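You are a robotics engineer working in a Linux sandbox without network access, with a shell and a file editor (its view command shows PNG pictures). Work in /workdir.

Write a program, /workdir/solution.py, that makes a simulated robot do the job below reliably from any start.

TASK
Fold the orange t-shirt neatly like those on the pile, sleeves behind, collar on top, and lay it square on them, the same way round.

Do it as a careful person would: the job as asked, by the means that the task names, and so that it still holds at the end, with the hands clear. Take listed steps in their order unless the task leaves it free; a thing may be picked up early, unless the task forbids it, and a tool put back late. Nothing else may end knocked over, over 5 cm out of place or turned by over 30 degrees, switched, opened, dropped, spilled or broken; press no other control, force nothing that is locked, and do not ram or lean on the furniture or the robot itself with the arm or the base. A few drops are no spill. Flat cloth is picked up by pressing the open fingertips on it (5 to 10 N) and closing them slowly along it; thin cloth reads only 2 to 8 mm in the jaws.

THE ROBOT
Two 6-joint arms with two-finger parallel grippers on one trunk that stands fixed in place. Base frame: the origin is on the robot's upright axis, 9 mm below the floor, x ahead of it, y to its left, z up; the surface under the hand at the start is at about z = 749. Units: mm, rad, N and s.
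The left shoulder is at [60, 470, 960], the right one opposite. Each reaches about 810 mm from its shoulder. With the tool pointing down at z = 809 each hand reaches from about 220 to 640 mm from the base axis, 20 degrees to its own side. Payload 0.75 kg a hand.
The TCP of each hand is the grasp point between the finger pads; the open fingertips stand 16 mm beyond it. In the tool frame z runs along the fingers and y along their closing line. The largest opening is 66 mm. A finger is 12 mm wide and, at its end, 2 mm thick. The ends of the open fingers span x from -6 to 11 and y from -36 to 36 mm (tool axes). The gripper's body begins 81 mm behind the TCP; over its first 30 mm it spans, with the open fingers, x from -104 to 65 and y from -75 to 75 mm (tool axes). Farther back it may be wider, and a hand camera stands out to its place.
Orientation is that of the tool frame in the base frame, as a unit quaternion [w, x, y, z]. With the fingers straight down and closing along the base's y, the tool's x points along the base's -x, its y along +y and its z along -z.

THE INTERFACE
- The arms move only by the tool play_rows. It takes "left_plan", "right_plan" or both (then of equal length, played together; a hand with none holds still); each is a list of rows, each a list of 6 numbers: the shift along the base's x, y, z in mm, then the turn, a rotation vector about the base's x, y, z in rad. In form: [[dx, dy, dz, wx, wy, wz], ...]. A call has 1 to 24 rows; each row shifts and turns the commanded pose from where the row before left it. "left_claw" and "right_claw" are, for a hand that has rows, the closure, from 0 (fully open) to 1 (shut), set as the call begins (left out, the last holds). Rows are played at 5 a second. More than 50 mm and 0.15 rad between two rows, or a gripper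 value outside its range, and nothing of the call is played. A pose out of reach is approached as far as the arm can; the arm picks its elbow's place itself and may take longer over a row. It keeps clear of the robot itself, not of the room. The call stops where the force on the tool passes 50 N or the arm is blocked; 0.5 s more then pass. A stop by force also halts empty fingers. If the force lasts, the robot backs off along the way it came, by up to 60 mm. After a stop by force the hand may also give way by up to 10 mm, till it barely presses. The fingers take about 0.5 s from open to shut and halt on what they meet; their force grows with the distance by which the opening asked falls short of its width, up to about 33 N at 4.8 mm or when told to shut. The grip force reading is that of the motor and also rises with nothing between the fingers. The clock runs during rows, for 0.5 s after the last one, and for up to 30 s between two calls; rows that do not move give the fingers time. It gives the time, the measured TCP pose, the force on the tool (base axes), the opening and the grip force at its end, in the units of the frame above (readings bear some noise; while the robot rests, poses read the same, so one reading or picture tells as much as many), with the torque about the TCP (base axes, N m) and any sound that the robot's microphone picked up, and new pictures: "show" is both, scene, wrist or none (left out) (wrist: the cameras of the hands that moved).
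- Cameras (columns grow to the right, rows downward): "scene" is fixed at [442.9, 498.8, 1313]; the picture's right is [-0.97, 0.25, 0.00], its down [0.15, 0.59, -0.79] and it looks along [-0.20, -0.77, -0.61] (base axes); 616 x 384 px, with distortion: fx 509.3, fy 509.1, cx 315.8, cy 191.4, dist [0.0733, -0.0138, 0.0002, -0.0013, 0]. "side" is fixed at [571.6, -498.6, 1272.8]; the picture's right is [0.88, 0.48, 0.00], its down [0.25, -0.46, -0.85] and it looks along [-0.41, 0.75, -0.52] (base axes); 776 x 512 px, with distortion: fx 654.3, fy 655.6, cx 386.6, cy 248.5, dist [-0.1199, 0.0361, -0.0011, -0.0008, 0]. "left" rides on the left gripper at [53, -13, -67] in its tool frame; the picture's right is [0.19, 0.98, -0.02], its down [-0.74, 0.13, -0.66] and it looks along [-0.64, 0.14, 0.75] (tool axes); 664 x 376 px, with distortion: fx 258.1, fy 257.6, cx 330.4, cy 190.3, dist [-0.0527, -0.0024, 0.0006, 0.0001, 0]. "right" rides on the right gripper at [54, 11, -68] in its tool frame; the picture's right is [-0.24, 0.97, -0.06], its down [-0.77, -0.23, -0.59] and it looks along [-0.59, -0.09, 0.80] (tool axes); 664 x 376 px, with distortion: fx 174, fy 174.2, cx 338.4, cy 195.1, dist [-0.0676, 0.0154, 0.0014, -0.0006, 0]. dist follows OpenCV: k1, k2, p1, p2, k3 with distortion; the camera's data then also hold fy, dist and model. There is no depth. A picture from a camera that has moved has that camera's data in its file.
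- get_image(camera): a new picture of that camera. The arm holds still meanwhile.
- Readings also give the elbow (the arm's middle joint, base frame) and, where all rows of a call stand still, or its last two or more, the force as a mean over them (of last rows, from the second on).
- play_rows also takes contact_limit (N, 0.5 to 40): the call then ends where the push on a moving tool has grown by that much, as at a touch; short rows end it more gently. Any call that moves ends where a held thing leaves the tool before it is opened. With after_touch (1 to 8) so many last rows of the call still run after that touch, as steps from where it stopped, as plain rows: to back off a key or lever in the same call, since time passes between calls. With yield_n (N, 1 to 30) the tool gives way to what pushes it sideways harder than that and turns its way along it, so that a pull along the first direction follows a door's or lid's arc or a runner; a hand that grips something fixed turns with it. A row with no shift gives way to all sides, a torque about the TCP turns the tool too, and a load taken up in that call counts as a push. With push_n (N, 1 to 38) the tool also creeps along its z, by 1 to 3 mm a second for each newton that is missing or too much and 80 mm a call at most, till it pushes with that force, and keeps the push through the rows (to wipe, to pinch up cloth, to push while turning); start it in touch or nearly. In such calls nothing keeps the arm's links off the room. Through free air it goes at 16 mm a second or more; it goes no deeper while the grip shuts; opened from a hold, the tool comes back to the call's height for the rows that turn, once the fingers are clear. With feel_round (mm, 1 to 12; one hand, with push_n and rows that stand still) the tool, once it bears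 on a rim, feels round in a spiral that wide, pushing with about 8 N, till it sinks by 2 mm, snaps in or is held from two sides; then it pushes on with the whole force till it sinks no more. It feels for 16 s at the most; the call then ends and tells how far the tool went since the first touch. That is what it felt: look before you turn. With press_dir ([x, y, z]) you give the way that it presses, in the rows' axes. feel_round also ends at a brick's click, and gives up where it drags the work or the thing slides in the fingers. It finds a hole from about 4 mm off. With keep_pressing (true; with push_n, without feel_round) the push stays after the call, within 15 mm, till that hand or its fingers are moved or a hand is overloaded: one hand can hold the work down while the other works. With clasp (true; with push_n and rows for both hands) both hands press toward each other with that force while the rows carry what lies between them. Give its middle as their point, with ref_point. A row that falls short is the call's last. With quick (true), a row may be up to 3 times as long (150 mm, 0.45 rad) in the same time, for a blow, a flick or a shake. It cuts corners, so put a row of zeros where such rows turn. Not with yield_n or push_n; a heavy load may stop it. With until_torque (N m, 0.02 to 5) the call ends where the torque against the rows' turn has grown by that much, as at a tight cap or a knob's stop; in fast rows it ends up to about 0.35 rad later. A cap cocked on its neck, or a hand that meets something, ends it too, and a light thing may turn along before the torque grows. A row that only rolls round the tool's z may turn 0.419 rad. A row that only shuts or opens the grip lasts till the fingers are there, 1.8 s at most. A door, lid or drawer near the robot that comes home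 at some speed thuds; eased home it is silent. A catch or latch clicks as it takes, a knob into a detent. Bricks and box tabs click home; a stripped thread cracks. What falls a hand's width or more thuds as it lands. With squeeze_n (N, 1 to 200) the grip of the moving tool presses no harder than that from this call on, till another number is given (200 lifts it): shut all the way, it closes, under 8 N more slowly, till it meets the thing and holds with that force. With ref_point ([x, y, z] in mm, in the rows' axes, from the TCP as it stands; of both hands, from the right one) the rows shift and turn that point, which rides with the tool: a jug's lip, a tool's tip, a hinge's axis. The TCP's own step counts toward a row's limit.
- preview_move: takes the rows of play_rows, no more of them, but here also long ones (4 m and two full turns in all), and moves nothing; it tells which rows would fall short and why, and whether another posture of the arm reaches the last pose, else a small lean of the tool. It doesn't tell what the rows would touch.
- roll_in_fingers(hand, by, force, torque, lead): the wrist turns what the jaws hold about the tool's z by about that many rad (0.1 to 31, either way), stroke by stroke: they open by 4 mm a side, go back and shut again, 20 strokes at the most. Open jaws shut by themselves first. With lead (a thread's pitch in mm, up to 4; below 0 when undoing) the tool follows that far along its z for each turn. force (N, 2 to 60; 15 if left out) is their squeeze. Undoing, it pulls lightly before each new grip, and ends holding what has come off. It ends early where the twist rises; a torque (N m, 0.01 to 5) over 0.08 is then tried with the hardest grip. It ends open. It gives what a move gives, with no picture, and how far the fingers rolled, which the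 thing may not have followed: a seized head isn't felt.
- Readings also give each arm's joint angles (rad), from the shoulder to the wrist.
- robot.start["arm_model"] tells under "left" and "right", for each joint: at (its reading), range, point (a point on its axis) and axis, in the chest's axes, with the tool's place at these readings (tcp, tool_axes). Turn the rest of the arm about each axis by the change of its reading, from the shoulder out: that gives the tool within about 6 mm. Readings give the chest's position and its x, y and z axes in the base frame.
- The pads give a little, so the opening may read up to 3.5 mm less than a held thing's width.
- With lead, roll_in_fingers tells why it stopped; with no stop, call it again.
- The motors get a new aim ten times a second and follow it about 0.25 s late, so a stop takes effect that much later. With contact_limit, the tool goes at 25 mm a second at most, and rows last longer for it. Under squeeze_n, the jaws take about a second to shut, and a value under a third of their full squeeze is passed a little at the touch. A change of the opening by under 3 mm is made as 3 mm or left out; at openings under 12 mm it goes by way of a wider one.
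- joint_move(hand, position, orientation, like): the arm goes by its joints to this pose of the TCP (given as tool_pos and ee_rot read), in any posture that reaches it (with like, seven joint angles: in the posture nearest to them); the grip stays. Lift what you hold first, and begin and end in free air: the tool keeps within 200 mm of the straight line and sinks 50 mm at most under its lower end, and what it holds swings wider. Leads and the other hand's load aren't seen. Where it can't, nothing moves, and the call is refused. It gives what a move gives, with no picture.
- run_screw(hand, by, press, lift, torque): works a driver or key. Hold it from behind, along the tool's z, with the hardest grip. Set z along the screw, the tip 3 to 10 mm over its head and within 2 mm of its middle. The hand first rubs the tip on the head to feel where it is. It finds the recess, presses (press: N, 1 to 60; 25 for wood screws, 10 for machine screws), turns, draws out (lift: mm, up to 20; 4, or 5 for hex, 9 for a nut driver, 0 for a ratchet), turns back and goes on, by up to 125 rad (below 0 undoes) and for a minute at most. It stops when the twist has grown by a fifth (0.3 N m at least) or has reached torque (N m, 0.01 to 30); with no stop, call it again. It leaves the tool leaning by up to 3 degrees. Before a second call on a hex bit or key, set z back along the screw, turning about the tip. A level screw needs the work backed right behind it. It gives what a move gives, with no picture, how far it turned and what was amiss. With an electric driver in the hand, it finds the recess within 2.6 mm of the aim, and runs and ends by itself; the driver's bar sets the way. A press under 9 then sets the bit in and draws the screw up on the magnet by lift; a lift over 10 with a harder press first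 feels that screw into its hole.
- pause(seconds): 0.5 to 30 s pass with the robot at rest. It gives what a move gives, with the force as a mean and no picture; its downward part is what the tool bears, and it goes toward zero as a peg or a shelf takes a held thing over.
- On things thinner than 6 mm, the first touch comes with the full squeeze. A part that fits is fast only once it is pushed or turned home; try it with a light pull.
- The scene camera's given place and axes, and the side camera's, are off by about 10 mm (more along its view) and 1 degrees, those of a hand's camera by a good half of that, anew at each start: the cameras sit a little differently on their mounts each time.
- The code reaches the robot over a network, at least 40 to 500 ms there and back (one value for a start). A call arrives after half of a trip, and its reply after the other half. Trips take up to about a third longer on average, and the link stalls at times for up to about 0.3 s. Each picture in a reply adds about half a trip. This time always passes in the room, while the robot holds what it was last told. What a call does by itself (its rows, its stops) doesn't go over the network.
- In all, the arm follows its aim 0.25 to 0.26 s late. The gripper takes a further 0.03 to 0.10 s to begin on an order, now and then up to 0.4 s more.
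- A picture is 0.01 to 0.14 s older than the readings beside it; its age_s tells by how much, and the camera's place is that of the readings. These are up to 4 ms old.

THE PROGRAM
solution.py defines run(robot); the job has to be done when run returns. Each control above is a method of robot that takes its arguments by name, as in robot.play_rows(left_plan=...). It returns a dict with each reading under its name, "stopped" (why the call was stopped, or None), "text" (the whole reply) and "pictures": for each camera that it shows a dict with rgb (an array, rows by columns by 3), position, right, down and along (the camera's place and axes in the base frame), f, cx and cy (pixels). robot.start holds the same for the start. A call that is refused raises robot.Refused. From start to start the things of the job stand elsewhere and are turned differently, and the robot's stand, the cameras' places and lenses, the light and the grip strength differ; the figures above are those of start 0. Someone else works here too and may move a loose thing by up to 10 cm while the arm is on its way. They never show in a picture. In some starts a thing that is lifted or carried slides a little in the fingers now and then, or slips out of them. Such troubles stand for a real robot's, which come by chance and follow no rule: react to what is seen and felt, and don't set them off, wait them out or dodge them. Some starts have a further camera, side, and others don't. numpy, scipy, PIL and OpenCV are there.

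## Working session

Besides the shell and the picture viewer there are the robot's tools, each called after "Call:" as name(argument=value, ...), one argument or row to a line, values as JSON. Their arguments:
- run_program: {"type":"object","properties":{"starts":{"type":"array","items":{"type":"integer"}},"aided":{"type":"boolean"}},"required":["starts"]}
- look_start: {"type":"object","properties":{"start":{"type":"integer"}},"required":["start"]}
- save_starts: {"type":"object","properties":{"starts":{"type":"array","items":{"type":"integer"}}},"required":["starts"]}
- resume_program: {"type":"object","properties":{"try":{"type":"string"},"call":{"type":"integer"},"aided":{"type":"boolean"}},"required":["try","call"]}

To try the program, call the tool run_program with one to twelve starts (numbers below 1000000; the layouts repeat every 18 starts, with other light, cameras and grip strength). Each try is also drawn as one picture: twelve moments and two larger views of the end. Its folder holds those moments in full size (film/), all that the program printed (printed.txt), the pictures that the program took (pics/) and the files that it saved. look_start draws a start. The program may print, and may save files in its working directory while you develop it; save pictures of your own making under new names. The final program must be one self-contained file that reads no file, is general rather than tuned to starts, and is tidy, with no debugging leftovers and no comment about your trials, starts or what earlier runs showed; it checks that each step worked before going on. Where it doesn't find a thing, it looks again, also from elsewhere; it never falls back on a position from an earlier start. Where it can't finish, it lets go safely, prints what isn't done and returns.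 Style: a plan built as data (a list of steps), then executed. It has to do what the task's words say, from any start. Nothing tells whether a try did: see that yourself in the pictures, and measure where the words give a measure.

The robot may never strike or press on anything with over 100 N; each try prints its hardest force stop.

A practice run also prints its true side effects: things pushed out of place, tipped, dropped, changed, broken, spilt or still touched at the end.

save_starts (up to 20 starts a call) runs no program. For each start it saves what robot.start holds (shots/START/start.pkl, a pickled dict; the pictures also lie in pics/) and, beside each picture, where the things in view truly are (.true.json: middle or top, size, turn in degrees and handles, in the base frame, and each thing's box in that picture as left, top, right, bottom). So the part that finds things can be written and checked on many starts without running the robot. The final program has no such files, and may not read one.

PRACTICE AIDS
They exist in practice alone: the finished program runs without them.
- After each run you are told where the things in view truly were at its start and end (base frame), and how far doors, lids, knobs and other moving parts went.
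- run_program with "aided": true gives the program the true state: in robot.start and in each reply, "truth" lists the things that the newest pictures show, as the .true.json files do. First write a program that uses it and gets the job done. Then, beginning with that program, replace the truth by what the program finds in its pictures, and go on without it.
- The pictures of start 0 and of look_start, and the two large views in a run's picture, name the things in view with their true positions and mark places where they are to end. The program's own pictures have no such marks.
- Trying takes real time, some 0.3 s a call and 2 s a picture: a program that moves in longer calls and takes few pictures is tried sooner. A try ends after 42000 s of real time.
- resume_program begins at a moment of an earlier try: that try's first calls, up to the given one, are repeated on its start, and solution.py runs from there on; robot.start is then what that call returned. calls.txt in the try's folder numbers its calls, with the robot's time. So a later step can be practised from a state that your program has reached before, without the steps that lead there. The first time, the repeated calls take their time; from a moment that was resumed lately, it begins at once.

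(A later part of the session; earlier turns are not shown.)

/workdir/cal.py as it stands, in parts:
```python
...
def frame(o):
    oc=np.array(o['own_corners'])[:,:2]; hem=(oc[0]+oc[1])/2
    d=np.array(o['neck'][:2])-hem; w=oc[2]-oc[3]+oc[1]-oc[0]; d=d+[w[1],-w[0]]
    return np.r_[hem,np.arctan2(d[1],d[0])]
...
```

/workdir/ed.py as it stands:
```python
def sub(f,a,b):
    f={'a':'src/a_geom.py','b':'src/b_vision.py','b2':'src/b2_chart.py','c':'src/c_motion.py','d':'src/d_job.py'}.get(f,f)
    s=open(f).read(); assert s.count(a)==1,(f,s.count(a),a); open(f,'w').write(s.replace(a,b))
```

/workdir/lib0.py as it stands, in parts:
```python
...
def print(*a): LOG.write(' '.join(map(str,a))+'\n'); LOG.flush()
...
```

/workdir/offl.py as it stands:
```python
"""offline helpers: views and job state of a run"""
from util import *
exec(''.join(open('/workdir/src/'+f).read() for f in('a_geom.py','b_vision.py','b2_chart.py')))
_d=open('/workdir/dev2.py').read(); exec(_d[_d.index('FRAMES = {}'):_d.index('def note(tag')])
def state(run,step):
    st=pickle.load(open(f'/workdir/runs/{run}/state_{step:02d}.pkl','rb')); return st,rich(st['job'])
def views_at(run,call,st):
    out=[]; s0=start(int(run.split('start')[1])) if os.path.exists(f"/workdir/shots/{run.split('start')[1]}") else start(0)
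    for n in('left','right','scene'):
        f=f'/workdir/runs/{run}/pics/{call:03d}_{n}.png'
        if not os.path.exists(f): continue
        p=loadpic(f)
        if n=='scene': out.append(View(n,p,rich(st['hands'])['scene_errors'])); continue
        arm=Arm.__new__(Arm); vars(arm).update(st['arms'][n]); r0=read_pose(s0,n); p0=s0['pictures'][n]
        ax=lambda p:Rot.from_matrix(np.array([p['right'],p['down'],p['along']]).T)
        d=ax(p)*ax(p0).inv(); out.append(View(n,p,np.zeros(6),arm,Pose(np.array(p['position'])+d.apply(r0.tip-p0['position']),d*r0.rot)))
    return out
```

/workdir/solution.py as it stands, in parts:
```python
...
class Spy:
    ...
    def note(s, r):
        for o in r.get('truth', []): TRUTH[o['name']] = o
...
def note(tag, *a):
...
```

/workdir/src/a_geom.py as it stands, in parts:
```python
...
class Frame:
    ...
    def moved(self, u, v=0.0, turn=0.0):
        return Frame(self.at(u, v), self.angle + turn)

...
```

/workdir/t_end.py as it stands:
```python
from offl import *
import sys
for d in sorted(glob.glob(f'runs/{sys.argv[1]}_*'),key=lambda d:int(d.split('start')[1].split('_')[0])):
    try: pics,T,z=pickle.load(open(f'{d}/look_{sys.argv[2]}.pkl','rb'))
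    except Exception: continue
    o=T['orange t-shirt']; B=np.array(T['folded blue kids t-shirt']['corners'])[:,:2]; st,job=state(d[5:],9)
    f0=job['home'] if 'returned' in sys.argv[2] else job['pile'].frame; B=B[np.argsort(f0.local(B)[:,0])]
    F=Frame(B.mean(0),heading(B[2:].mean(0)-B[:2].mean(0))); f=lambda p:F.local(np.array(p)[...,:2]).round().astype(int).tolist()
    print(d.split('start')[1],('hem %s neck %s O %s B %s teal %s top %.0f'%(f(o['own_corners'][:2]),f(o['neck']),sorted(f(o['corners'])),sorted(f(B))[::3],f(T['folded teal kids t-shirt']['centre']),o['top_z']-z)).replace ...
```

View /workdir/v/m.png

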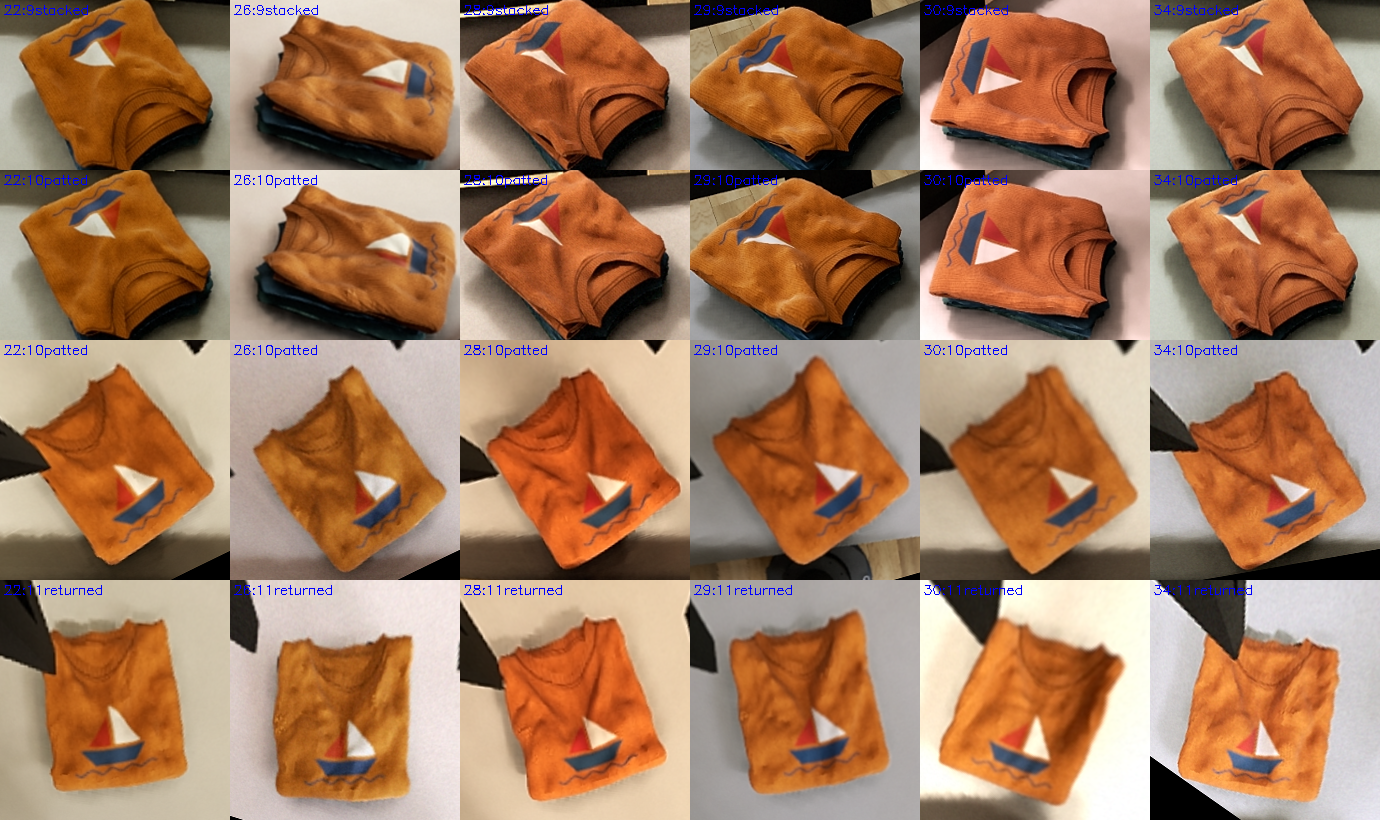

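View /workdir/runs/046_start30/film.png

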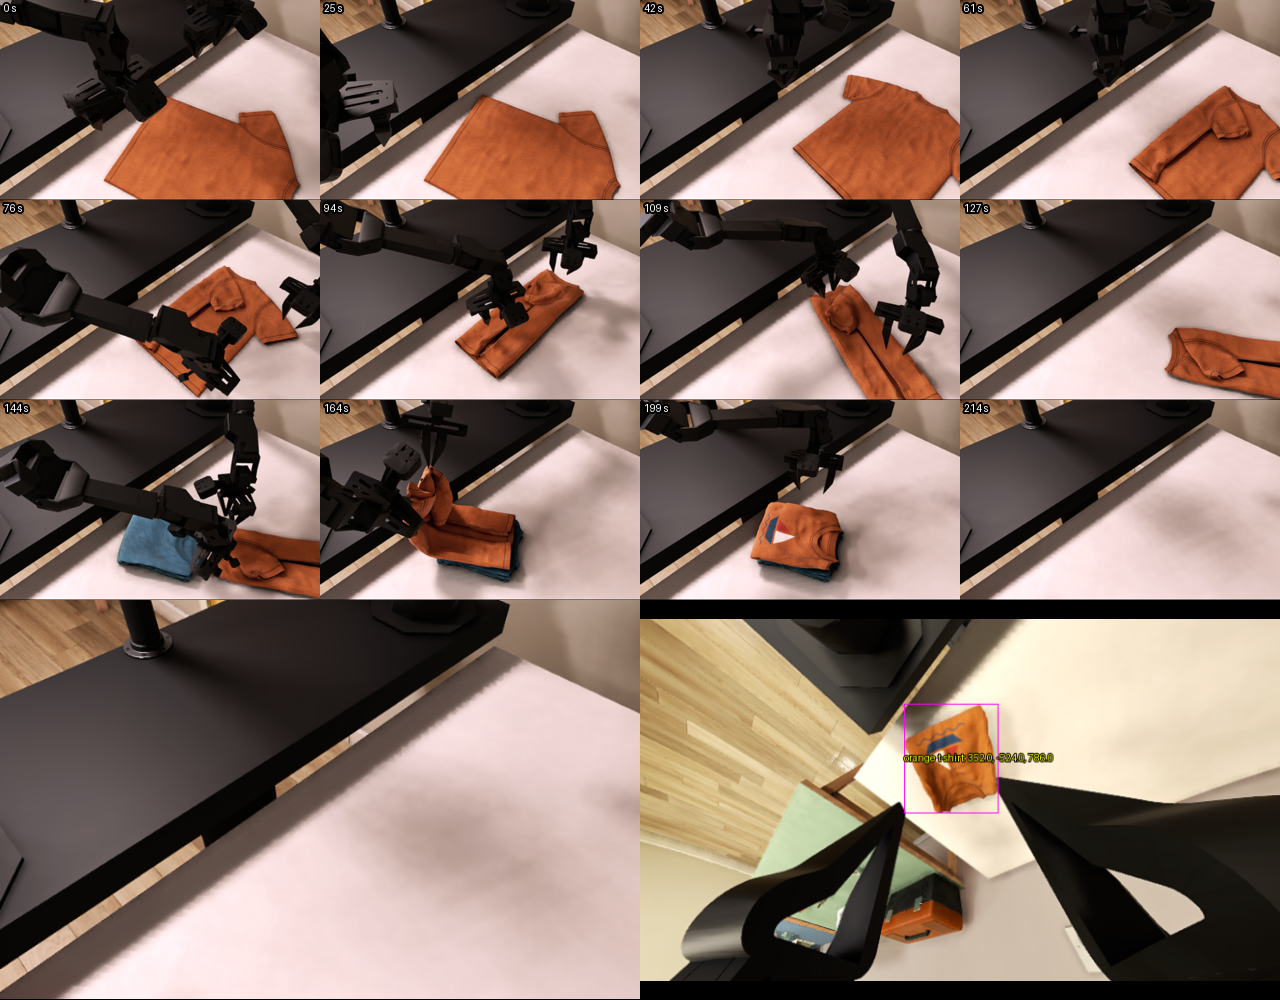

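```bash
cd /workdir && python t_end.py 046 9stacked; python t_end.py 046 10patted; grep -h "TRUE" runs/046_start30/log.txt | tail -6; python stk.py 046 9stacked:s,10patted:s,10patted:r,11returned:r 27,21,31,0,16,24
```

```text
0 hem [[79,11 81,-6]] neck [104,-1] O [[-104,-87 -93,102 96,-84 98,92]] B [[-99,69 100,93]] teal [9,6] top 70
16 hem [[89,24 90,-8]] neck [106,11] O [[-98,94 -96,-82 98,-78 98,92]] B [[-100,69 100,93]] teal [8,5] top 74
21 hem [[92,3 85,-20]] neck [105,6] O [[-99,75 -94,-93 93,88 102,-86]] B [[-99,-70 102,93]] teal [10,5] top 83
22 hem [[88,22 75,-14]] neck [107,12] O [[-104,-80 -96,97 100,-82 105,88]] B [[-99,-69 101,93]] teal [9,6] top 74
24 hem [[94,28 92,-11]] neck [103,2] O [[-105,-80 -102,96 100,-81 100,92]] B [[-98,69 99,-93]] teal [5,6] top 76
26 hem [[79,10 80,-16]] neck [102,-1] O [[-102,-88 -101,91 98,82 101,-82]] B [[-99,-70 101,93]] teal [9,5] top 75
27 hem [[83,10 87,-6]] neck [104,1] O [[-103,-74 -101,100 96,91 99,-82]] B [[-100,-70 99,93]] teal [9,6] top 79
28 hem [[82,15 92,-27]] neck [105,1] O [[-103,-88 -96,95 96,-86 96,90]] B [[-99,69 101,93]] teal [8,4] top 76
29 hem [[87,15 85,-21]] neck [111,-2] O [[-102,-85 -96,92 107,-85 108,83]] B [[-100,70 101,93]] teal [8,5] top 75
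30 hem [[74,29 88,-5]] neck [103,-5] O [[-108,94 -105,-83 93,-86 94,89]] B [[-100,69 99,92]] teal [7,4] top 76
31 hem [[95,22 92,-21]] neck [108,-3] O [[-95,-83 -91,99 96,-88 105,88]] B [[-99,69 99,94]] teal [9,6] top 79
34 hem [[80,3 86,-22]] neck [105,3] O [[-104,-85 -93,104 91,-87 100,97]] B [[-99,70 100,93]] teal [8,5] top 72
0 hem [[79,11 78,-7]] neck [100,-1] O [[-105,-87 -96,103 91,92 93,-85]] B [[-99,69 100,93]] teal [9,6] top 69
16 hem [[89,25 91,-9]] neck [102,9] O [[-106,-77 -101,95 98,-77 99,93]] B [[-101,69 100,93]] teal [8,5] top 71
21 hem [[91,4 83,-19]] neck [104,6] O [[-102,76 -99,-93 99,82 102,-84]] B [[-99,-70 102,93]] teal [10,5] top 76
22 hem [[86,21 74,-13]] neck [105,11] O [[-108,-80 -97,97 96,-80 101,87]] B [[-99,-69 101,93]] teal [9,6] top 72
24 hem [[93,27 89,-14]] neck [91,-3] O [[-107,-87 -107,96 98,93 99,-82]] B [[-99,69 100,-93]] teal [6,6] top 74
26 hem [[77,10 80,-16]] neck [98,-2] O [[-104,91 -103,-88 94,82 95,-83]] B [[-100,-69 102,93]] teal [9,5] top 72
27 hem [[82,9 86,-7]] neck [101,2] O [[-105,-75 -104,99 95,-82 97,87]] B [[-100,-70 99,93]] teal [9,6] top 78
28 hem [[81,14 89,-27]] neck [102,0] O [[-105,-88 -93,102 93,91 96,-86]] B [[-99,-69 101,93]] teal [9,4] top 72
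29 hem [[87,14 86,-21]] neck [106,-5] O [[-104,-85 -97,92 100,86 102,-87]] B [[-100,-70 102,93]] teal [9,5] top 71
30 hem [[76,27 87,-6]] neck [101,-5] O [[-111,93 -108,-83 89,92 90,-86]] B [[-101,70 100,-92]] teal [7,4] top 76
31 hem [[94,22 91,-21]] neck [103,-4] O [[-97,-84 -95,99 93,-89 104,89]] B [[-99,69 99,94]] teal [9,6] top 78
34 hem [[75,2 84,-21]] neck [101,2] O [[-107,-86 -95,104 88,-89 94,93]] B [[-99,69 100,93]] teal [8,5] top 74
   TRUE orange t-shi {centre: [338,-95,786],corners: [[309,-224,785],[474,-114,812],[373,32,778],[207,-80,783]],top_z: 815,own_corners: [[399,-29,787],[427,-50,788],[338,-38,787],[288,-67,784]],lies_open: 0.27,neck: [438,-41,787]}
   TRUE folded blue  {centre: [361,-86,764],corners: [[310,-207,767],[486,-114,757],[381,38,756],[229,-94,767]],top_z: 776}
   TRUE folded teal  {centre: [355,-87,745],corners: [[297,-209,748],[479,-120,736],[419,28,751],[221,-91,749]],top_z: 755}
   TRUE orange t-shi {centre: [352,-524,786],corners: [[414,-647,812],[475,-482,778],[291,-407,784],[230,-573,783]],top_z: 813,own_corners: [[441,-539,786],[440,-571,788],[399,-493,787],[348,-467,783]],lies_open: 0.27,neck: [453,-576,788]}
   TRUE folded blue  {centre: [374,-536,764],corners: [[424,-653,756],[501,-514,758],[293,-432,768],[245,-562,766]],top_z: 776}
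   TRUE folded teal  {centre: [369,-531,745],corners: [[416,-650,752],[501,-515,751],[291,-423,742],[236,-551,747]],top_z: 756}
```

View /workdir/v/m.png

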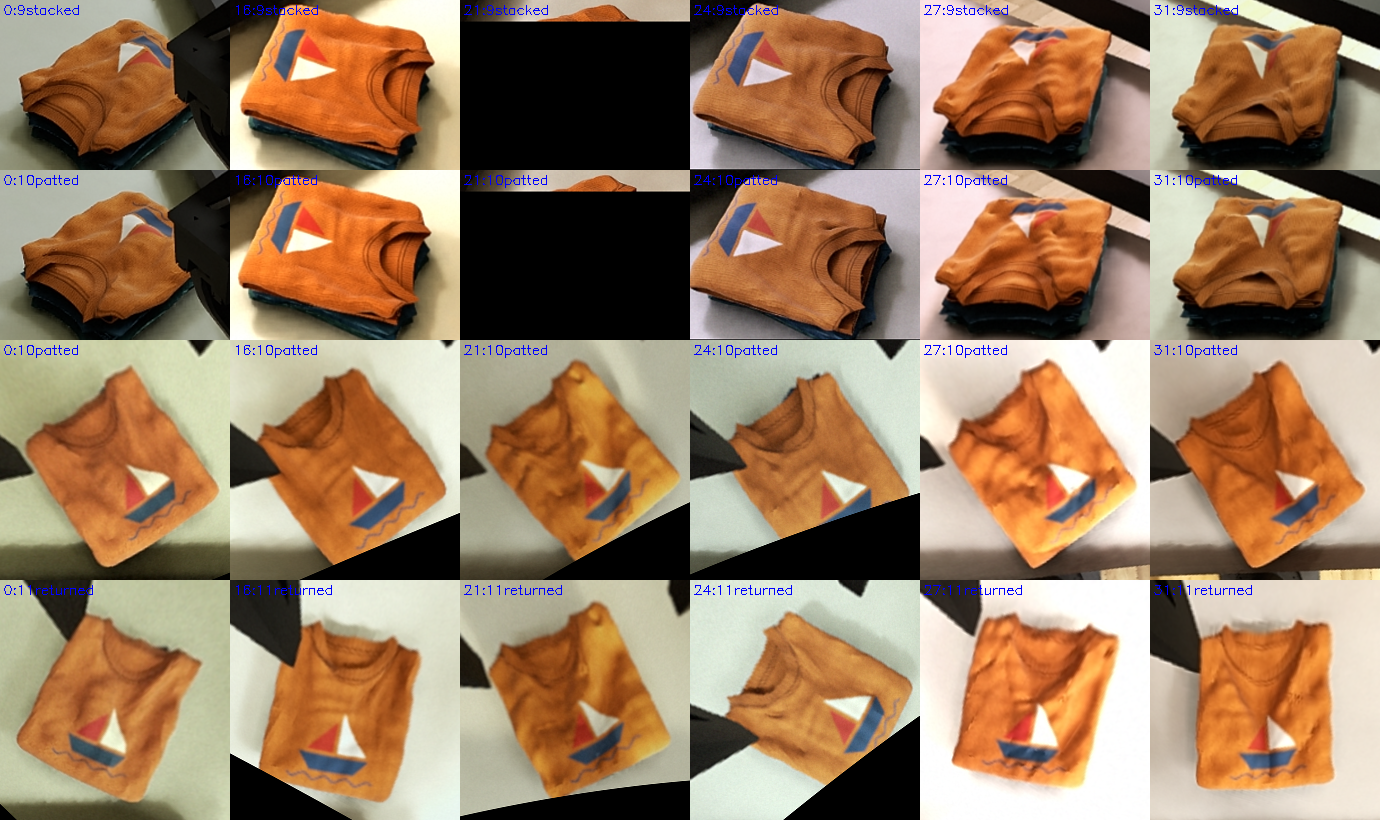

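```bash
cd /workdir && cat t_tip2.py steps.py offl.py | head -70; python steps.py 046 3shirt,5strip,7strip 16,24,30,21,27,31
```

```text
from offl import *
import sys,re
for run in sys.argv[1:]:
  for d in sorted(glob.glob(f'runs/{run}_*'),key=lambda d:int(d.split('start')[1].split('_')[0])):
    if not os.path.exists(f'{d}/look_9stacked.pkl'): continue
    st,job=state(d[5:],9); P=job['pile']; E=P.frame.moved(0,-4); far=[];near=[]
    for t in('8fetched','9lifted','9steep','9drawn','9stacked'):
        try: pics,T,z=pickle.load(open(f'{d}/look_{t}.pkl','rb'))
        except Exception: continue
        c=np.array(T['orange t-shirt']['own_corners'][2:]); l=E.local(c[:,:2]); n=E.local(T['orange t-shirt']['neck'][:2])[1]*(t!='9stacked')
        near.append(n-l[0,1]); far.append(l[1,1]-n)
    print(run,'%2s'%d.split('start')[1],'far',*['%3.0f'%x for x in far],' near',*['%3.0f'%x for x in near],'top %.0f'%(T['orange t-shirt']['top_z']-z))
"""steps.py RUN tags starts: top views (better of both hand cameras) of the shirt, in its own frame"""
from offl import *
import sys
rows=[]
for n in sys.argv[3].split(','):
    row=[]
    for tag in sys.argv[2].split(','):
        H,W=250,{'2':280,'3':220,'4':220}.get(tag[0],140)
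        try: pics,T,z=pickle.load(open(f'runs/{sys.argv[1]}_start{n}/look_{tag}.pkl','rb'))
        except Exception: row.append(np.zeros((H,W,3),'u1')); continue
        o=T['orange t-shirt']; c=np.array(o['corners'])[:,:2].mean(0); a=heading(np.array(o['neck'][:2])-o['centre'][:2]) if 'strip' in tag else np.pi/2
        F=Frame(c,a).moved(0 if 'strip' in tag else 35); u,v=np.meshgrid(-(np.arange(H)-H/2)*2.,-(np.arange(W)-W/2)*2.,indexing='ij')
        P=np.dstack([F.origin+np.stack([u,v],-1)@F.axes,u*0+z+4]); ims=[]
        for h in HANDS:
            V=View('',pics[h],np.zeros(6)); q,ok=V.pixels(P); ims.append(cv2.remap(V.rgb,q.astype('f4'),None,cv2.INTER_CUBIC)*ok[...,None])
        ims.sort(key=lambda i:(i.max(2)<55).sum()); bad=ndimage.binary_dilation(ndimage.binary_opening(ims[0].max(2)<60,iterations=2),iterations=3)
        im=np.where(bad[...,None],ims[1],ims[0])[...,::-1].astype('u1').copy(); cv2.putText(im,n+':'+tag,(3,14),0,0.45,(255,0,0),1); row.append(im)
    rows.append(np.hstack(row))
if len(rows)%2: rows.append(rows[0]*0)
cv2.imwrite('v/m.png',np.hstack([np.vstack(rows[::2]),np.vstack(rows[1::2])]))
"""offline helpers: views and job state of a run"""
from util import *
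exec(''.join(open('/workdir/src/'+f).read() for f in('a_geom.py','b_vision.py','b2_chart.py')))
_d=open('/workdir/dev2.py').read(); exec(_d[_d.index('FRAMES = {}'):_d.index('def note(tag')])
def state(run,step):
    st=pickle.load(open(f'/workdir/runs/{run}/state_{step:02d}.pkl','rb')); return st,rich(st['job'])
def views_at(run,call,st):
    out=[]; s0=start(int(run.split('start')[1])) if os.path.exists(f"/workdir/shots/{run.split('start')[1]}") else start(0)
    for n in('left','right','scene'):
        f=f'/workdir/runs/{run}/pics/{call:03d}_{n}.png'
        if not os.path.exists(f): continue
        p=loadpic(f)
        if n=='scene': out.append(View(n,p,rich(st['hands'])['scene_errors'])); continue
        arm=Arm.__new__(Arm); vars(arm).update(st['arms'][n]); r0=read_pose(s0,n); p0=s0['pictures'][n]
        ax=lambda p:Rot.from_matrix(np.array([p['right'],p['down'],p['along']]).T)
        d=ax(p)*ax(p0).inv(); out.append(View(n,p,np.zeros(6),arm,Pose(np.array(p['position'])+d.apply(r0.tip-p0['position']),d*r0.rot)))
    return out
```

View /workdir/v/m.png

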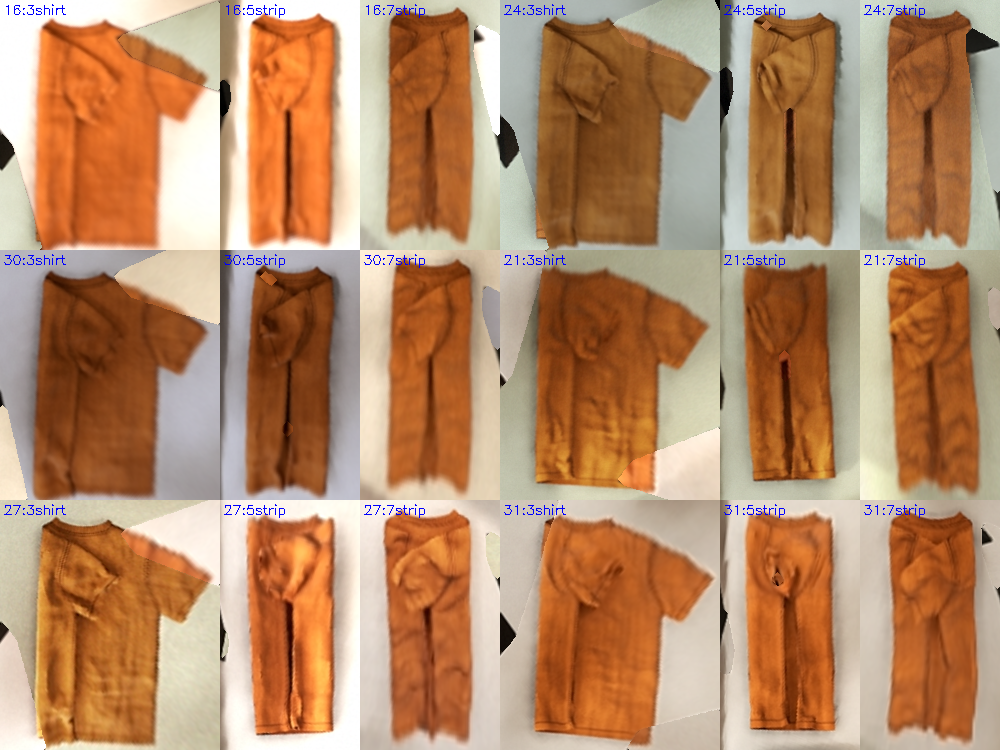

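```bash
cd /workdir && cat ed.py mock2.py | head -60 && grep -n "note(\|VAR\|SHOW" src/*.py | cut -c1-150
```

```text
def sub(f,a,b):
    f={'a':'src/a_geom.py','b':'src/b_vision.py','b2':'src/b2_chart.py','c':'src/c_motion.py','d':'src/d_job.py'}.get(f,f)
    s=open(f).read(); assert s.count(a)==1,(f,s.count(a),a); open(f,'w').write(s.replace(a,b))
"""dry run: a kinematic robot and ideal patches"""
import sys,os,pickle,numpy as np
from mock import Mock
from util import start,truth
n=int(sys.argv[1]); st=start(n); T=truth(n); st['truth']=list(T.values()); src=open('solution.py').read(); os.makedirs('/tmp/mock',exist_ok=True); os.chdir('/tmp/mock')
exec(compile(src,'/workdir/solution.py','exec'))
o=T['orange t-shirt']; oc=np.array(o['own_corners'])[:,:2]; hem=(oc[0]+oc[1])/2
c=np.array(T['folded blue kids t-shirt']['corners'])[:,:2]; c=c[np.argsort(c[:,0])]; PF=Frame(c.mean(0),heading(c[2:].mean(0)-c[:2].mean(0)))
def patch(f,poly,colour,h):
    m=np.zeros(GRID.shape[:2],'u1'); cv2.fillPoly(m,[((f.origin+poly@f.axes-GRID[0,0])/CELL)[:,::-1].round().astype('i4')],1); m=m>0
    return Patch(m,GRID[m&~ndimage.binary_erosion(m)],GRID[m].mean(0),colour,h)
R=np.array([(1,1),(1,-1),(-1,-1),(-1,1)])*[107,88]
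def find_patches(views,colour,h):
    j=JOB[0]; k=STEP[0]
    if colour is pile_mask or h[0]-j.table>40: return [patch(j.pile.frame if j.pile else PF,R,colour,h)]
    P=shirt_outline(1); P[:,1]=np.clip(P[:,1],-88 if k>=5 else -999,88 if k>=3 else 999)
    return [patch(j.shirt,P,colour,h)]
def has_moved(*a): return False
def collar_marks(*a): return 2.,1.
def measure(j): j.shirt=Frame(hem,heading(np.array(o['neck'][:2])-hem)); j.table=730.; j.cloth=j.spot(hem,orange_mask,FLAT,999)
Job.measure_shirt=measure
REC=[]; _r=Hands.rows_to
def rec(s,poses,pace):
    rows=_r(s,poses,pace); REC.extend((STEP[0],h,[round(float(x),3) for x in np.r_[s.sent[h].tip,s.sent[h].rot.as_quat()]]) for h in poses); return rows
Hands.rows_to=rec
run(Mock(st)); pickle.dump(REC,open('rec.pkl','wb')); os.system("grep -E '^#|RISK' log.txt | grep -E 'STEP|RISK|TROUB|VAR'")
src/b2_chart.py:51:    note("moved?", bared.sum() / patch.cells.sum() * 100, covered.sum() / patch.cells.sum() * 100)
src/c_motion.py:66:                note("TROUBLE short", short[0])
src/d_job.py:87:        note("cal", shirt.origin, shirt.angle / DEG, z, scale * 100, np.array(misses))
src/d_job.py:112:        note("pile", box, front * 1000, rear * 1000)
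src/d_job.py:123:            note("strip", box, [self.between_edges(box.frame, u)[1] * 2 // 1 for u in (-180, -90, 0, 90, 160)])
src/d_job.py:130:        note("shirt", self.shirt.origin, self.shirt.angle / DEG, fold, miss)
src/d_job.py:147:        self.hands.shift(HANDS, rise * UP, opening=0, hold=2, pace=5, show=SHOW)
src/d_job.py:297:        note("fetched", self.pile, self.pile_goal().local(self.pile.frame.origin), wrap(self.pile.frame.angle - self.pile_goal().angl
src/d_job.py:323:        steer, n = np.clip(-6 - 1.2 * drift, -55, 35), VAR["narrow"]
src/d_job.py:324:        note("lifted", drift, steer)
src/d_job.py:325:        self.haul(over_pile((-115, steer, 285, 0, 0, 20), (-142, steer, 300, 0, 0, 15)), pace=20, show=SHOW2)
src/d_job.py:326:        note("steep")
src/d_job.py:336:        self.haul(lay[:2], pace=30, show=SHOW2)
src/d_job.py:337:        note("drawn")
src/d_job.py:351:        note("stacked", self.pile, pile.frame.local(self.pile.frame.origin), wrap(self.pile.frame.angle - pile.frame.angle) / DEG, mi
src/d_job.py:369:        note("patted", self.pile)
src/d_job.py:390:        note("moved push", stand.origin, stand.angle / DEG, goal.origin, goal.angle / DEG)
src/d_job.py:392:        self.hands.follow([pose(0, -gap, 3), pose(0, dent, 3)], pace=20, show=SHOW2)
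src/d_job.py:394:        self.hands.follow([pose(share, dent, 3) for share in np.linspace(0, 1, 9)[1:]], pace=20, show=SHOW2)
src/d_job.py:399:        note("returned", self.pile, self.home.local(self.pile.frame.origin), wrap(self.pile.frame.angle - self.home.angle) / DEG)
src/d_job.py:437:    note("STEP", step.name)
src/d_job.py:442:        note("TROUBLE", failure)
src/d_job.py:463:        if trouble: note("TROUBLE check")
```

```bash
cd /workdir && ls runs/046_start30 runs/046_start30/film && ls runs/046_start30/pics | tail -12 && tail -5 runs/046_start30/calls.txt | cut -c1-200
cat > mkfinal.py <<'EOF'
"""builds the final solution.py"""
import re,ast
s=''.join(open(f).read() for f in('src/a_geom.py','src/b_vision.py','src/b2_chart.py','src/c_motion.py','src/d_job.py'))
s=re.sub(r'^ *(if trouble: )?note\(.*\n','',s,flags=re.M)
s=re.sub(r', show=SHOW2?','',s)
assert not re.search(r'note\(|VAR|SHOW|truth|open\(',s)
ast.parse(s); open('solution.py','w').write(s); open('final_latest.py','w').write(s)
print(len(s.splitlines()),'lines; longest',max(map(len,s.splitlines())))
EOF
python - <<'EOF'
from ed import sub
sub('d','''steer, n = np.clip(-6 - 1.2 * drift, -55, 35), VAR["narrow"]''','''steer = np.clip(-6 - 1.2 * drift, -55, 35)''')
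sub('d','''(end - 200, 0, 182, n, 0, 25),
                                (end - 140, 0, 163, n, 2, 25), (end - 90, 0, 126, 0.8 * n, 4, 32),
                                (end - 35, 0, 72, 0.1 * n, 6, 55),''','''(end - 200, 0, 182, 20, 0, 25),
                                (end - 140, 0, 163, 20, 2, 25), (end - 90, 0, 126, 16, 4, 32),
                                (end - 35, 0, 72, 2, 6, 55),''')
sub('d','''self.pile.frame.moved(self.pile.length / 2, -4)''','''self.pile.frame.moved(self.pile.length / 2 + 3, -6)''')
sub('d','''for height in (65, 6, 6, 70)]''','''for height in (65, 8, 8, 70)]''')
EOF
python mk.py && python mock2.py 3 | tail -20; python mkfinal.py; python -m pyflakes solution.py
```

```text
runs/046_start30:
calls.txt
film
film.png
log.txt
look_0cal.pkl
look_10patted.pkl
look_11returned.pkl
look_1pile.pkl
look_2shirt.pkl
look_3shirt.pkl
look_4shirt.pkl
look_5strip.pkl
look_6strip.pkl
look_7strip.pkl
look_8fetched.pkl
look_8pile.pkl
look_9drawn.pkl
look_9lifted.pkl
look_9stacked.pkl
look_9steep.pkl
pics
printed.txt
solution.py
state_00.pkl
state_01.pkl
state_02.pkl
state_03.pkl
state_04.pkl
state_05.pkl
state_06.pkl
state_07.pkl
state_08.pkl
state_09.pkl
state_10.pkl
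state_11.pkl

runs/046_start30/film:
00_0s.png
01_25s.png
02_42s.png
03_61s.png
04_76s.png
05_94s.png
06_109s.png
07_127s.png
08_144s.png
09_164s.png
10_199s.png
11_214s.png
094_scene.json
094_scene.png
095_scene.json
095_scene.png
097_scene.json
097_scene.png
099_left.json
099_left.png
099_right.json
099_right.png
099_scene.json
099_scene.png
82 201.9 s play_rows
83 207.5 s play_rows
84 208.8 s play_rows
85 210.4 s play_rows
86 213.6 s play_rows
   RISK right [462. -78. 777.] [  6.  76. -50.] True 5.2
   RISK left [529. 193. 797.] [-6. 83. 62.] True 4.6
   RISK right [472. -78. 768.] [  8.  73. -52.] True 9.6
   RISK left [542. 194. 772.] [-7. 78. 63.] True 10.4
   RISK right [478. -78. 757.] [ 10.  72. -53.] True 13.0
   RISK left [547. 194. 745.] [-8. 74. 64.] True 14.1
   RISK right [481. -78. 745.] [ 11.  69. -54.] True 16.7
   RISK left [569. 194. 755.] [-6. 71. 64.] True 14.5
   RISK right [503. -77. 755.] [  8.  67. -54.] True 16.9
# STEP draw the shirt nearer @21 t38
# STEP fold in the far side @29 t50
# STEP turn the collar toward the robot @40 t67
# STEP make room for the pile @47 t81
# STEP slide the pile within reach of both hands @54 t94
# STEP fold the shirt in half on the pile @61 t108
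   RISK right [548. -59. 738.] [  11.   52. -166.] True 18.1
   RISK right [548. -59. 775.] [  13.   55. -154.] True 18.2
# STEP pat the shirt flat @75 t140
# STEP slide the pile back to its place @80 t159
The orange shirt lies folded on the pile.
1107 lines; longest 120
python3.13: No module named pyflakes
```

```bash
cd /workdir && python mkfinal.py && grep -n "length / 2 + 3\|65, 8, 8\|182, 20" solution.py && grep -c "note(" solution.py; tail -32 solution.py
```

```text
1107 lines; longest 120
947:        v, edge = max(half - 8, 73), self.pile.frame.moved(self.pile.length / 2 + 3, -6)
972:        lay = over_pile(*curve([(back + 50, 0, 150, 0, -4, 20), (end - 200, 0, 182, 20, 0, 25),
999:                for spot in spots for height in (65, 8, 8, 70)]
0
    if not step.check:
        return trouble
    return None if step.check(job, **step.details) else trouble or "it doesn't look right afterwards"


def execute(job, plan):
    """Works through a plan; gives the steps that are left undone."""
    number, failures = 0, Counter()
    while number < len(plan):
        step = plan[number]
        try:
            trouble = attempt(job, step)
            failures[number] += bool(trouble)
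            if failures[number] == step.tries:
                raise Failed(trouble)
        except (Failed, job.hands.robot.Refused) as failure:
            print(f"Could not {step.name}: {failure}.")
            job.let_go()
            break
        number += -step.back if trouble else 1
    return plan[number:]


def run(robot):
    job = Job(robot)
    undone = execute(job, make_plan())
    if len(undone) > 1 and job.pile and job.pile.frame is not job.home:
        undone[-1:] = execute(job, undone[-1:])         # the pile goes back in any case
    if undone:
        print("Not done: " + "; ".join(step.name for step in undone) + ".")
    else:
        print("The orange shirt lies folded on the pile.")
```

Call:
run_program(
  starts=[37,38,39,41,43,44,45,47,50,51,53,48],
)

```text
start 37: the program ran to its end; ended at 239 s after 95 calls; force stops 0; side effects: none; picture: runs/047_start37/film.png
truly, at the start (base frame, mm): orange t-shirt middle [454.0, 50.0, 741.0], its own corners (two of the hem, then the upper outer ends) [[183.0, -40.0, 740.0], [282.0, 278.0, 741.0], [639.0, 256.0, 741.0], [488.0, -225.0, 741.0]], the middle of its top edge [647.0, -11.0, 740.0], 100% lying open; folded blue kids t-shirt middle [322.0, -393.0, 769.0]; folded teal kids t-shirt middle [314.0, -390.0, 748.0]
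truly, at the end (base frame, mm): orange t-shirt middle [312.0, -397.0, 790.0], its own corners (two of the hem, then the upper outer ends) [[398.0, -355.0, 790.0], [408.0, -373.0, 792.0], [339.0, -448.0, 785.0], [268.0, -349.0, 788.0]], the middle of its top edge [413.0, -353.0, 791.0], 27% lying open; folded blue kids t-shirt middle [328.0, -388.0, 767.0]; folded teal kids t-shirt middle [321.0, -387.0, 748.0]
The orange shirt lies folded on the pile.

start 38: the program ran to its end; ended at 224 s after 82 calls; force stops 0; side effects: none; picture: runs/047_start38/film.png
truly, at the start (base frame, mm): orange t-shirt middle [434.0, 70.0, 735.0], its own corners (two of the hem, then the upper outer ends) [[217.0, -114.0, 735.0], [190.0, 218.0, 735.0], [528.0, 331.0, 736.0], [569.0, -172.0, 736.0]], the middle of its top edge [636.0, 87.0, 734.0], 100% lying open; folded blue kids t-shirt middle [395.0, -358.0, 763.0]; folded teal kids t-shirt middle [387.0, -355.0, 743.0]
truly, at the end (base frame, mm): orange t-shirt middle [385.0, -356.0, 783.0], its own corners (two of the hem, then the upper outer ends) [[470.0, -316.0, 783.0], [478.0, -330.0, 785.0], [392.0, -300.0, 788.0], [304.0, -292.0, 764.0]], the middle of its top edge [493.0, -318.0, 782.0], 27% lying open; folded blue kids t-shirt middle [409.0, -346.0, 761.0]; folded teal kids t-shirt middle [402.0, -345.0, 742.0]
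truly, parts that move: socket switch turns from -7 (shut) to 7 (open) degrees: -7 at the start, -7 to -7 on the way, -7 at the end
The orange shirt lies folded on the pile.

start 39: the program ran to its end; ended at 225 s after 79 calls; force stops 0; side effects: none; picture: runs/047_start39/film.png
truly, at the start (base frame, mm): orange t-shirt middle [443.0, 148.0, 750.0], its own corners (two of the hem, then the upper outer ends) [[209.0, -16.0, 749.0], [213.0, 317.0, 750.0], [560.0, 399.0, 750.0], [555.0, -106.0, 750.0]], the middle of its top edge [645.0, 146.0, 749.0], 100% lying open; folded blue kids t-shirt middle [487.0, -297.0, 778.0]; folded teal kids t-shirt middle [479.0, -294.0, 757.0]
truly, at the end (base frame, mm): orange t-shirt middle [480.0, -301.0, 798.0], its own corners (two of the hem, then the upper outer ends) [[565.0, -245.0, 801.0], [568.0, -287.0, 801.0], [491.0, -256.0, 803.0], [460.0, -256.0, 788.0]], the middle of its top edge [578.0, -250.0, 802.0], 27% lying open; folded blue kids t-shirt middle [491.0, -294.0, 776.0]; folded teal kids t-shirt middle [486.0, -291.0, 757.0]
truly, parts that move: socket switch turns from -7 (shut) to 7 (open) degrees: -7 at the start, -7 to -7 on the way, -7 at the end; second socket switch turns from -7 (shut) to 7 (open) degrees: 7 at the start, 7 to 7 on the way, 7 at the end
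The orange shirt lies folded on the pile.

start 41: the program ran to its end; ended at 220 s after 88 calls; force stops 0; side effects: none; picture: runs/047_start41/film.png
truly, at the start (base frame, mm): orange t-shirt middle [462.0, 50.0, 746.0], its own corners (two of the hem, then the upper outer ends) [[243.0, -133.0, 745.0], [219.0, 199.0, 746.0], [558.0, 310.0, 746.0], [595.0, -193.0, 746.0]], the middle of its top edge [664.0, 65.0, 745.0], 100% lying open; folded blue kids t-shirt middle [351.0, -357.0, 774.0]; folded teal kids t-shirt middle [344.0, -352.0, 753.0]
truly, at the end (base frame, mm): orange t-shirt middle [341.0, -359.0, 795.0], its own corners (two of the hem, then the upper outer ends) [[436.0, -341.0, 793.0], [442.0, -366.0, 794.0], [349.0, -428.0, 791.0], [312.0, -332.0, 790.0]], the middle of its top edge [452.0, -345.0, 793.0], 26% lying open; folded blue kids t-shirt middle [356.0, -356.0, 772.0]; folded teal kids t-shirt middle [351.0, -352.0, 753.0]
The orange shirt lies folded on the pile.

start 43: the program ran to its end; ended at 188 s after 76 calls; force stops 0; side effects: none; picture: runs/047_start43/film.png
truly, at the start (base frame, mm): orange t-shirt middle [428.0, 58.0, 741.0], its own corners (two of the hem, then the upper outer ends) [[202.0, -117.0, 741.0], [190.0, 216.0, 741.0], [533.0, 314.0, 742.0], [551.0, -190.0, 742.0]], the middle of its top edge [630.0, 65.0, 741.0], 100% lying open; folded blue kids t-shirt middle [352.0, -408.0, 769.0]; folded teal kids t-shirt middle [345.0, -404.0, 749.0]
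truly, at the end (base frame, mm): orange t-shirt middle [354.0, -403.0, 788.0], its own corners (two of the hem, then the upper outer ends) [[439.0, -362.0, 788.0], [449.0, -396.0, 789.0], [365.0, -438.0, 782.0], [307.0, -346.0, 789.0]], the middle of its top edge [463.0, -372.0, 782.0], 28% lying open; folded blue kids t-shirt middle [372.0, -395.0, 767.0]; folded teal kids t-shirt middle [365.0, -393.0, 748.0]
truly, parts that move: socket switch turns from -7 (shut) to 7 (open) degrees: -7 at the start, -7 to -7 on the way, -7 at the end; second socket switch turns from -7 (shut) to 7 (open) degrees: 7 at the start, 7 to 7 on the way, 7 at the end
The orange shirt lies folded on the pile.

start 44: the program ran to its end; ended at 226 s after 86 calls; force stops 0; side effects: none; picture: runs/047_start44/film.png
truly, at the start (base frame, mm): orange t-shirt middle [502.0, 137.0, 736.0], its own corners (two of the hem, then the upper outer ends) [[286.0, -49.0, 736.0], [256.0, 282.0, 736.0], [594.0, 398.0, 737.0], [638.0, -104.0, 737.0]], the middle of its top edge [704.0, 155.0, 736.0], 100% lying open; folded blue kids t-shirt middle [517.0, -346.0, 764.0]; folded teal kids t-shirt middle [511.0, -340.0, 744.0]
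truly, at the end (base frame, mm): orange t-shirt middle [498.0, -340.0, 784.0], its own corners (two of the hem, then the upper outer ends) [[591.0, -324.0, 785.0], [593.0, -351.0, 786.0], [527.0, -298.0, 794.0], [474.0, -272.0, 783.0]], the middle of its top edge [612.0, -351.0, 780.0], 27% lying open; folded blue kids t-shirt middle [517.0, -343.0, 762.0]; folded teal kids t-shirt middle [513.0, -339.0, 743.0]
The orange shirt lies folded on the pile.

start 45: the program ran to its end; ended at 283 s after 101 calls; force stops 0; side effects: none; picture: runs/047_start45/film.png
truly, at the start (base frame, mm): orange t-shirt middle [458.0, 109.0, 745.0], its own corners (two of the hem, then the upper outer ends) [[212.0, -35.0, 745.0], [243.0, 297.0, 745.0], [596.0, 349.0, 746.0], [548.0, -153.0, 746.0]], the middle of its top edge [660.0, 90.0, 745.0], 100% lying open
truly, at the end (base frame, mm): orange t-shirt middle [521.0, -314.0, 793.0], its own corners (two of the hem, then the upper outer ends) [[618.0, -330.0, 795.0], [619.0, -346.0, 794.0], [518.0, -371.0, 787.0], [487.0, -241.0, 794.0]], the middle of its top edge [629.0, -340.0, 797.0], 26% lying open; folded blue kids t-shirt middle [544.0, -316.0, 771.0]; folded teal kids t-shirt middle [542.0, -311.0, 752.0]
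The orange shirt lies folded on the pile.

start 47: the program ran to its end; ended at 184 s after 81 calls; force stops 0; side effects: none; picture: runs/047_start47/film.png
truly, at the start (base frame, mm): orange t-shirt middle [486.0, 125.0, 735.0], its own corners (two of the hem, then the upper outer ends) [[279.0, -72.0, 734.0], [234.0, 258.0, 734.0], [565.0, 391.0, 735.0], [634.0, -109.0, 735.0]], the middle of its top edge [687.0, 153.0, 734.0], 100% lying open; folded blue kids t-shirt middle [461.0, -283.0, 762.0]; folded teal kids t-shirt middle [454.0, -278.0, 742.0]
truly, at the end (base frame, mm): orange t-shirt middle [451.0, -281.0, 783.0], its own corners (two of the hem, then the upper outer ends) [[545.0, -261.0, 783.0], [539.0, -282.0, 785.0], [475.0, -320.0, 775.0], [414.0, -224.0, 781.0]], the middle of its top edge [561.0, -243.0, 777.0], 26% lying open; folded blue kids t-shirt middle [467.0, -278.0, 761.0]; folded teal kids t-shirt middle [463.0, -274.0, 741.0]
The orange shirt lies folded on the pile.

start 50: the program ran to its end; ended at 198 s after 85 calls; force stops 0; side effects: none; picture: runs/047_start50/film.png
truly, at the start (base frame, mm): orange t-shirt middle [468.0, 156.0, 744.0], its own corners (two of the hem, then the upper outer ends) [[334.0, -96.0, 743.0], [186.0, 202.0, 744.0], [458.0, 433.0, 744.0], [683.0, -19.0, 744.0]], the middle of its top edge [649.0, 246.0, 743.0], 100% lying open; folded blue kids t-shirt middle [450.0, -352.0, 772.0]; folded teal kids t-shirt middle [447.0, -345.0, 751.0]
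truly, at the end (base frame, mm): orange t-shirt middle [438.0, -341.0, 793.0], its own corners (two of the hem, then the upper outer ends) [[526.0, -371.0, 794.0], [509.0, -397.0, 796.0], [469.0, -310.0, 803.0], [461.0, -303.0, 782.0]], the middle of its top edge [538.0, -387.0, 786.0], 27% lying open; folded blue kids t-shirt middle [447.0, -349.0, 770.0]; folded teal kids t-shirt middle [446.0, -343.0, 751.0]
The orange shirt lies folded on the pile.

start 51: the program ran to its end; ended at 226 s after 110 calls; force stops 0; side effects: none; picture: runs/047_start51/film.png
truly, at the start (base frame, mm): orange t-shirt middle [513.0, 162.0, 743.0], its own corners (two of the hem, then the upper outer ends) [[299.0, -28.0, 742.0], [265.0, 303.0, 743.0], [600.0, 425.0, 743.0], [653.0, -77.0, 743.0]], the middle of its top edge [714.0, 183.0, 742.0], 100% lying open; folded blue kids t-shirt middle [615.0, -296.0, 771.0]; folded teal kids t-shirt middle [606.0, -295.0, 750.0]
truly, at the end (base frame, mm): orange t-shirt middle [599.0, -300.0, 793.0], its own corners (two of the hem, then the upper outer ends) [[670.0, -246.0, 798.0], [679.0, -259.0, 796.0], [596.0, -235.0, 799.0], [573.0, -262.0, 782.0]], the middle of its top edge [683.0, -224.0, 792.0], 26% lying open; folded blue kids t-shirt middle [607.0, -293.0, 769.0]; folded teal kids t-shirt middle [602.0, -294.0, 750.0]
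The orange shirt lies folded on the pile.

start 53: the program ran to its end; ended at 192 s after 81 calls; force stops 0; side effects: none; picture: runs/047_start53/film.png
truly, at the start (base frame, mm): orange t-shirt middle [466.0, 27.0, 746.0], its own corners (two of the hem, then the upper outer ends) [[190.0, -47.0, 746.0], [308.0, 264.0, 746.0], [663.0, 222.0, 747.0], [484.0, -250.0, 747.0]], the middle of its top edge [655.0, -45.0, 746.0], 100% lying open; folded blue kids t-shirt middle [316.0, -423.0, 774.0]; folded teal kids t-shirt middle [311.0, -417.0, 754.0]
truly, at the end (base frame, mm): orange t-shirt middle [303.0, -423.0, 797.0], its own corners (two of the hem, then the upper outer ends) [[401.0, -424.0, 801.0], [397.0, -444.0, 800.0], [325.0, -468.0, 788.0], [284.0, -364.0, 802.0]], the middle of its top edge [409.0, -434.0, 805.0], 25% lying open; folded blue kids t-shirt middle [320.0, -423.0, 773.0]; folded teal kids t-shirt middle [315.0, -419.0, 753.0]
The orange shirt lies folded on the pile.

start 48: the program ran to its end; ended at 206 s after 86 calls; force stops 0; side effects: none; picture: runs/047_start48/film.png
truly, at the start (base frame, mm): orange t-shirt middle [491.0, -32.0, 738.0], its own corners (two of the hem, then the upper outer ends) [[326.0, -266.0, 737.0], [217.0, 49.0, 738.0], [517.0, 244.0, 739.0], [681.0, -233.0, 739.0]], the middle of its top edge [682.0, 34.0, 737.0], 100% lying open; folded blue kids t-shirt middle [355.0, -532.0, 766.0]; folded teal kids t-shirt middle [352.0, -524.0, 745.0]
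truly, at the end (base frame, mm): orange t-shirt middle [351.0, -528.0, 785.0], its own corners (two of the hem, then the upper outer ends) [[433.0, -559.0, 786.0], [434.0, -580.0, 787.0], [297.0, -593.0, 784.0], [368.0, -482.0, 776.0]], the middle of its top edge [462.0, -559.0, 778.0], 26% lying open; folded blue kids t-shirt middle [369.0, -536.0, 764.0]; folded teal kids t-shirt middle [366.0, -531.0, 745.0]
The orange shirt lies folded on the pile.
```

```bash
cd /workdir && cat util.py | head -30; ls runs/047_start38 runs/047_start38/pics | tail -32; cat runs/047_start38/pics/$(ls runs/047_start38/pics | grep right.json | tail -1)
```

```text
import cv2, numpy as np, pickle, json, glob, os
def proj(cam, P):
    P=np.asarray(P,float)
    R=np.array([cam['right'],cam['down'],cam['along']],float)
    q=(P-np.asarray(cam['position']))@R.T
    z=np.maximum(q[...,2],1e-3)
    x=q[...,0]/z; y=q[...,1]/z
    k1,k2,p1,p2,k3=cam['dist']
    r2=x*x+y*y
    g=1+k1*r2+k2*r2*r2+k3*r2**3
    xd=x*g+2*p1*x*y+p2*(r2+2*x*x); yd=y*g+p1*(r2+2*y*y)+2*p2*x*y
    ok=(q[...,2]>1)&(1+3*k1*r2+5*k2*r2*r2>0.1)&(r2<9)
    return np.stack([cam['f']*xd+cam['cx'],cam['fy']*yd+cam['cy']],-1),ok
def ortho(cam,z,x0=100,x1=900,y0=-750,y1=550,s=1.0):
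    # picture up = +x, picture left = +y
    xs=np.arange(x1,x0,-s); ys=np.arange(y1,y0,-s)
    X,Y=np.meshgrid(xs,ys,indexing='ij')
    uv,ok=proj(cam,np.stack([X,Y,X*0+z],-1))
    uv[~ok]=-10
    return cv2.remap(cam['rgb'],uv[...,0].astype('f4'),uv[...,1].astype('f4'),cv2.INTER_CUBIC)
def start(s): return pickle.load(open(f'/workdir/shots/{s}/start.pkl','rb'))
def truth(s):
    seen={}
    for f in glob.glob(f'/workdir/shots/{s}/pics/*.true.json'):
        for o in json.load(open(f))['things']: seen[o['name']]=o
    return seen
def loadpic(png):
    c=json.load(open(png[:-4]+'.json')); c['rgb']=cv2.imread(png)[...,::-1].copy(); return c
071_scene.json
071_scene.png
076_left.json
076_left.png
076_right.json
076_right.png
076_scene.json
076_scene.png
084_left.json
084_left.png
084_right.json
084_right.png
084_scene.json
084_scene.png
090_left.json
090_left.png
090_right.json
090_right.png
090_scene.json
090_scene.png
091_left.json
091_left.png
091_right.json
091_right.png
091_scene.json
091_scene.png
095_left.json
095_left.png
095_right.json
095_right.png
095_scene.json
095_scene.png
{"position": [286.6, -389.7, 1127.7], "right": [-0.1065, 0.9935, -0.0403], "down": [0.876, 0.113, 0.4689], "along": [0.4703, 0.0146, -0.8824], "f": 220.6, "cx": 318.9, "cy": 187.5, "fy": 220.3, "dist": [-0.08, 0.0358, -0.0, 0.0005, 0], "model": "radial", "age_s": 0.091}
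```

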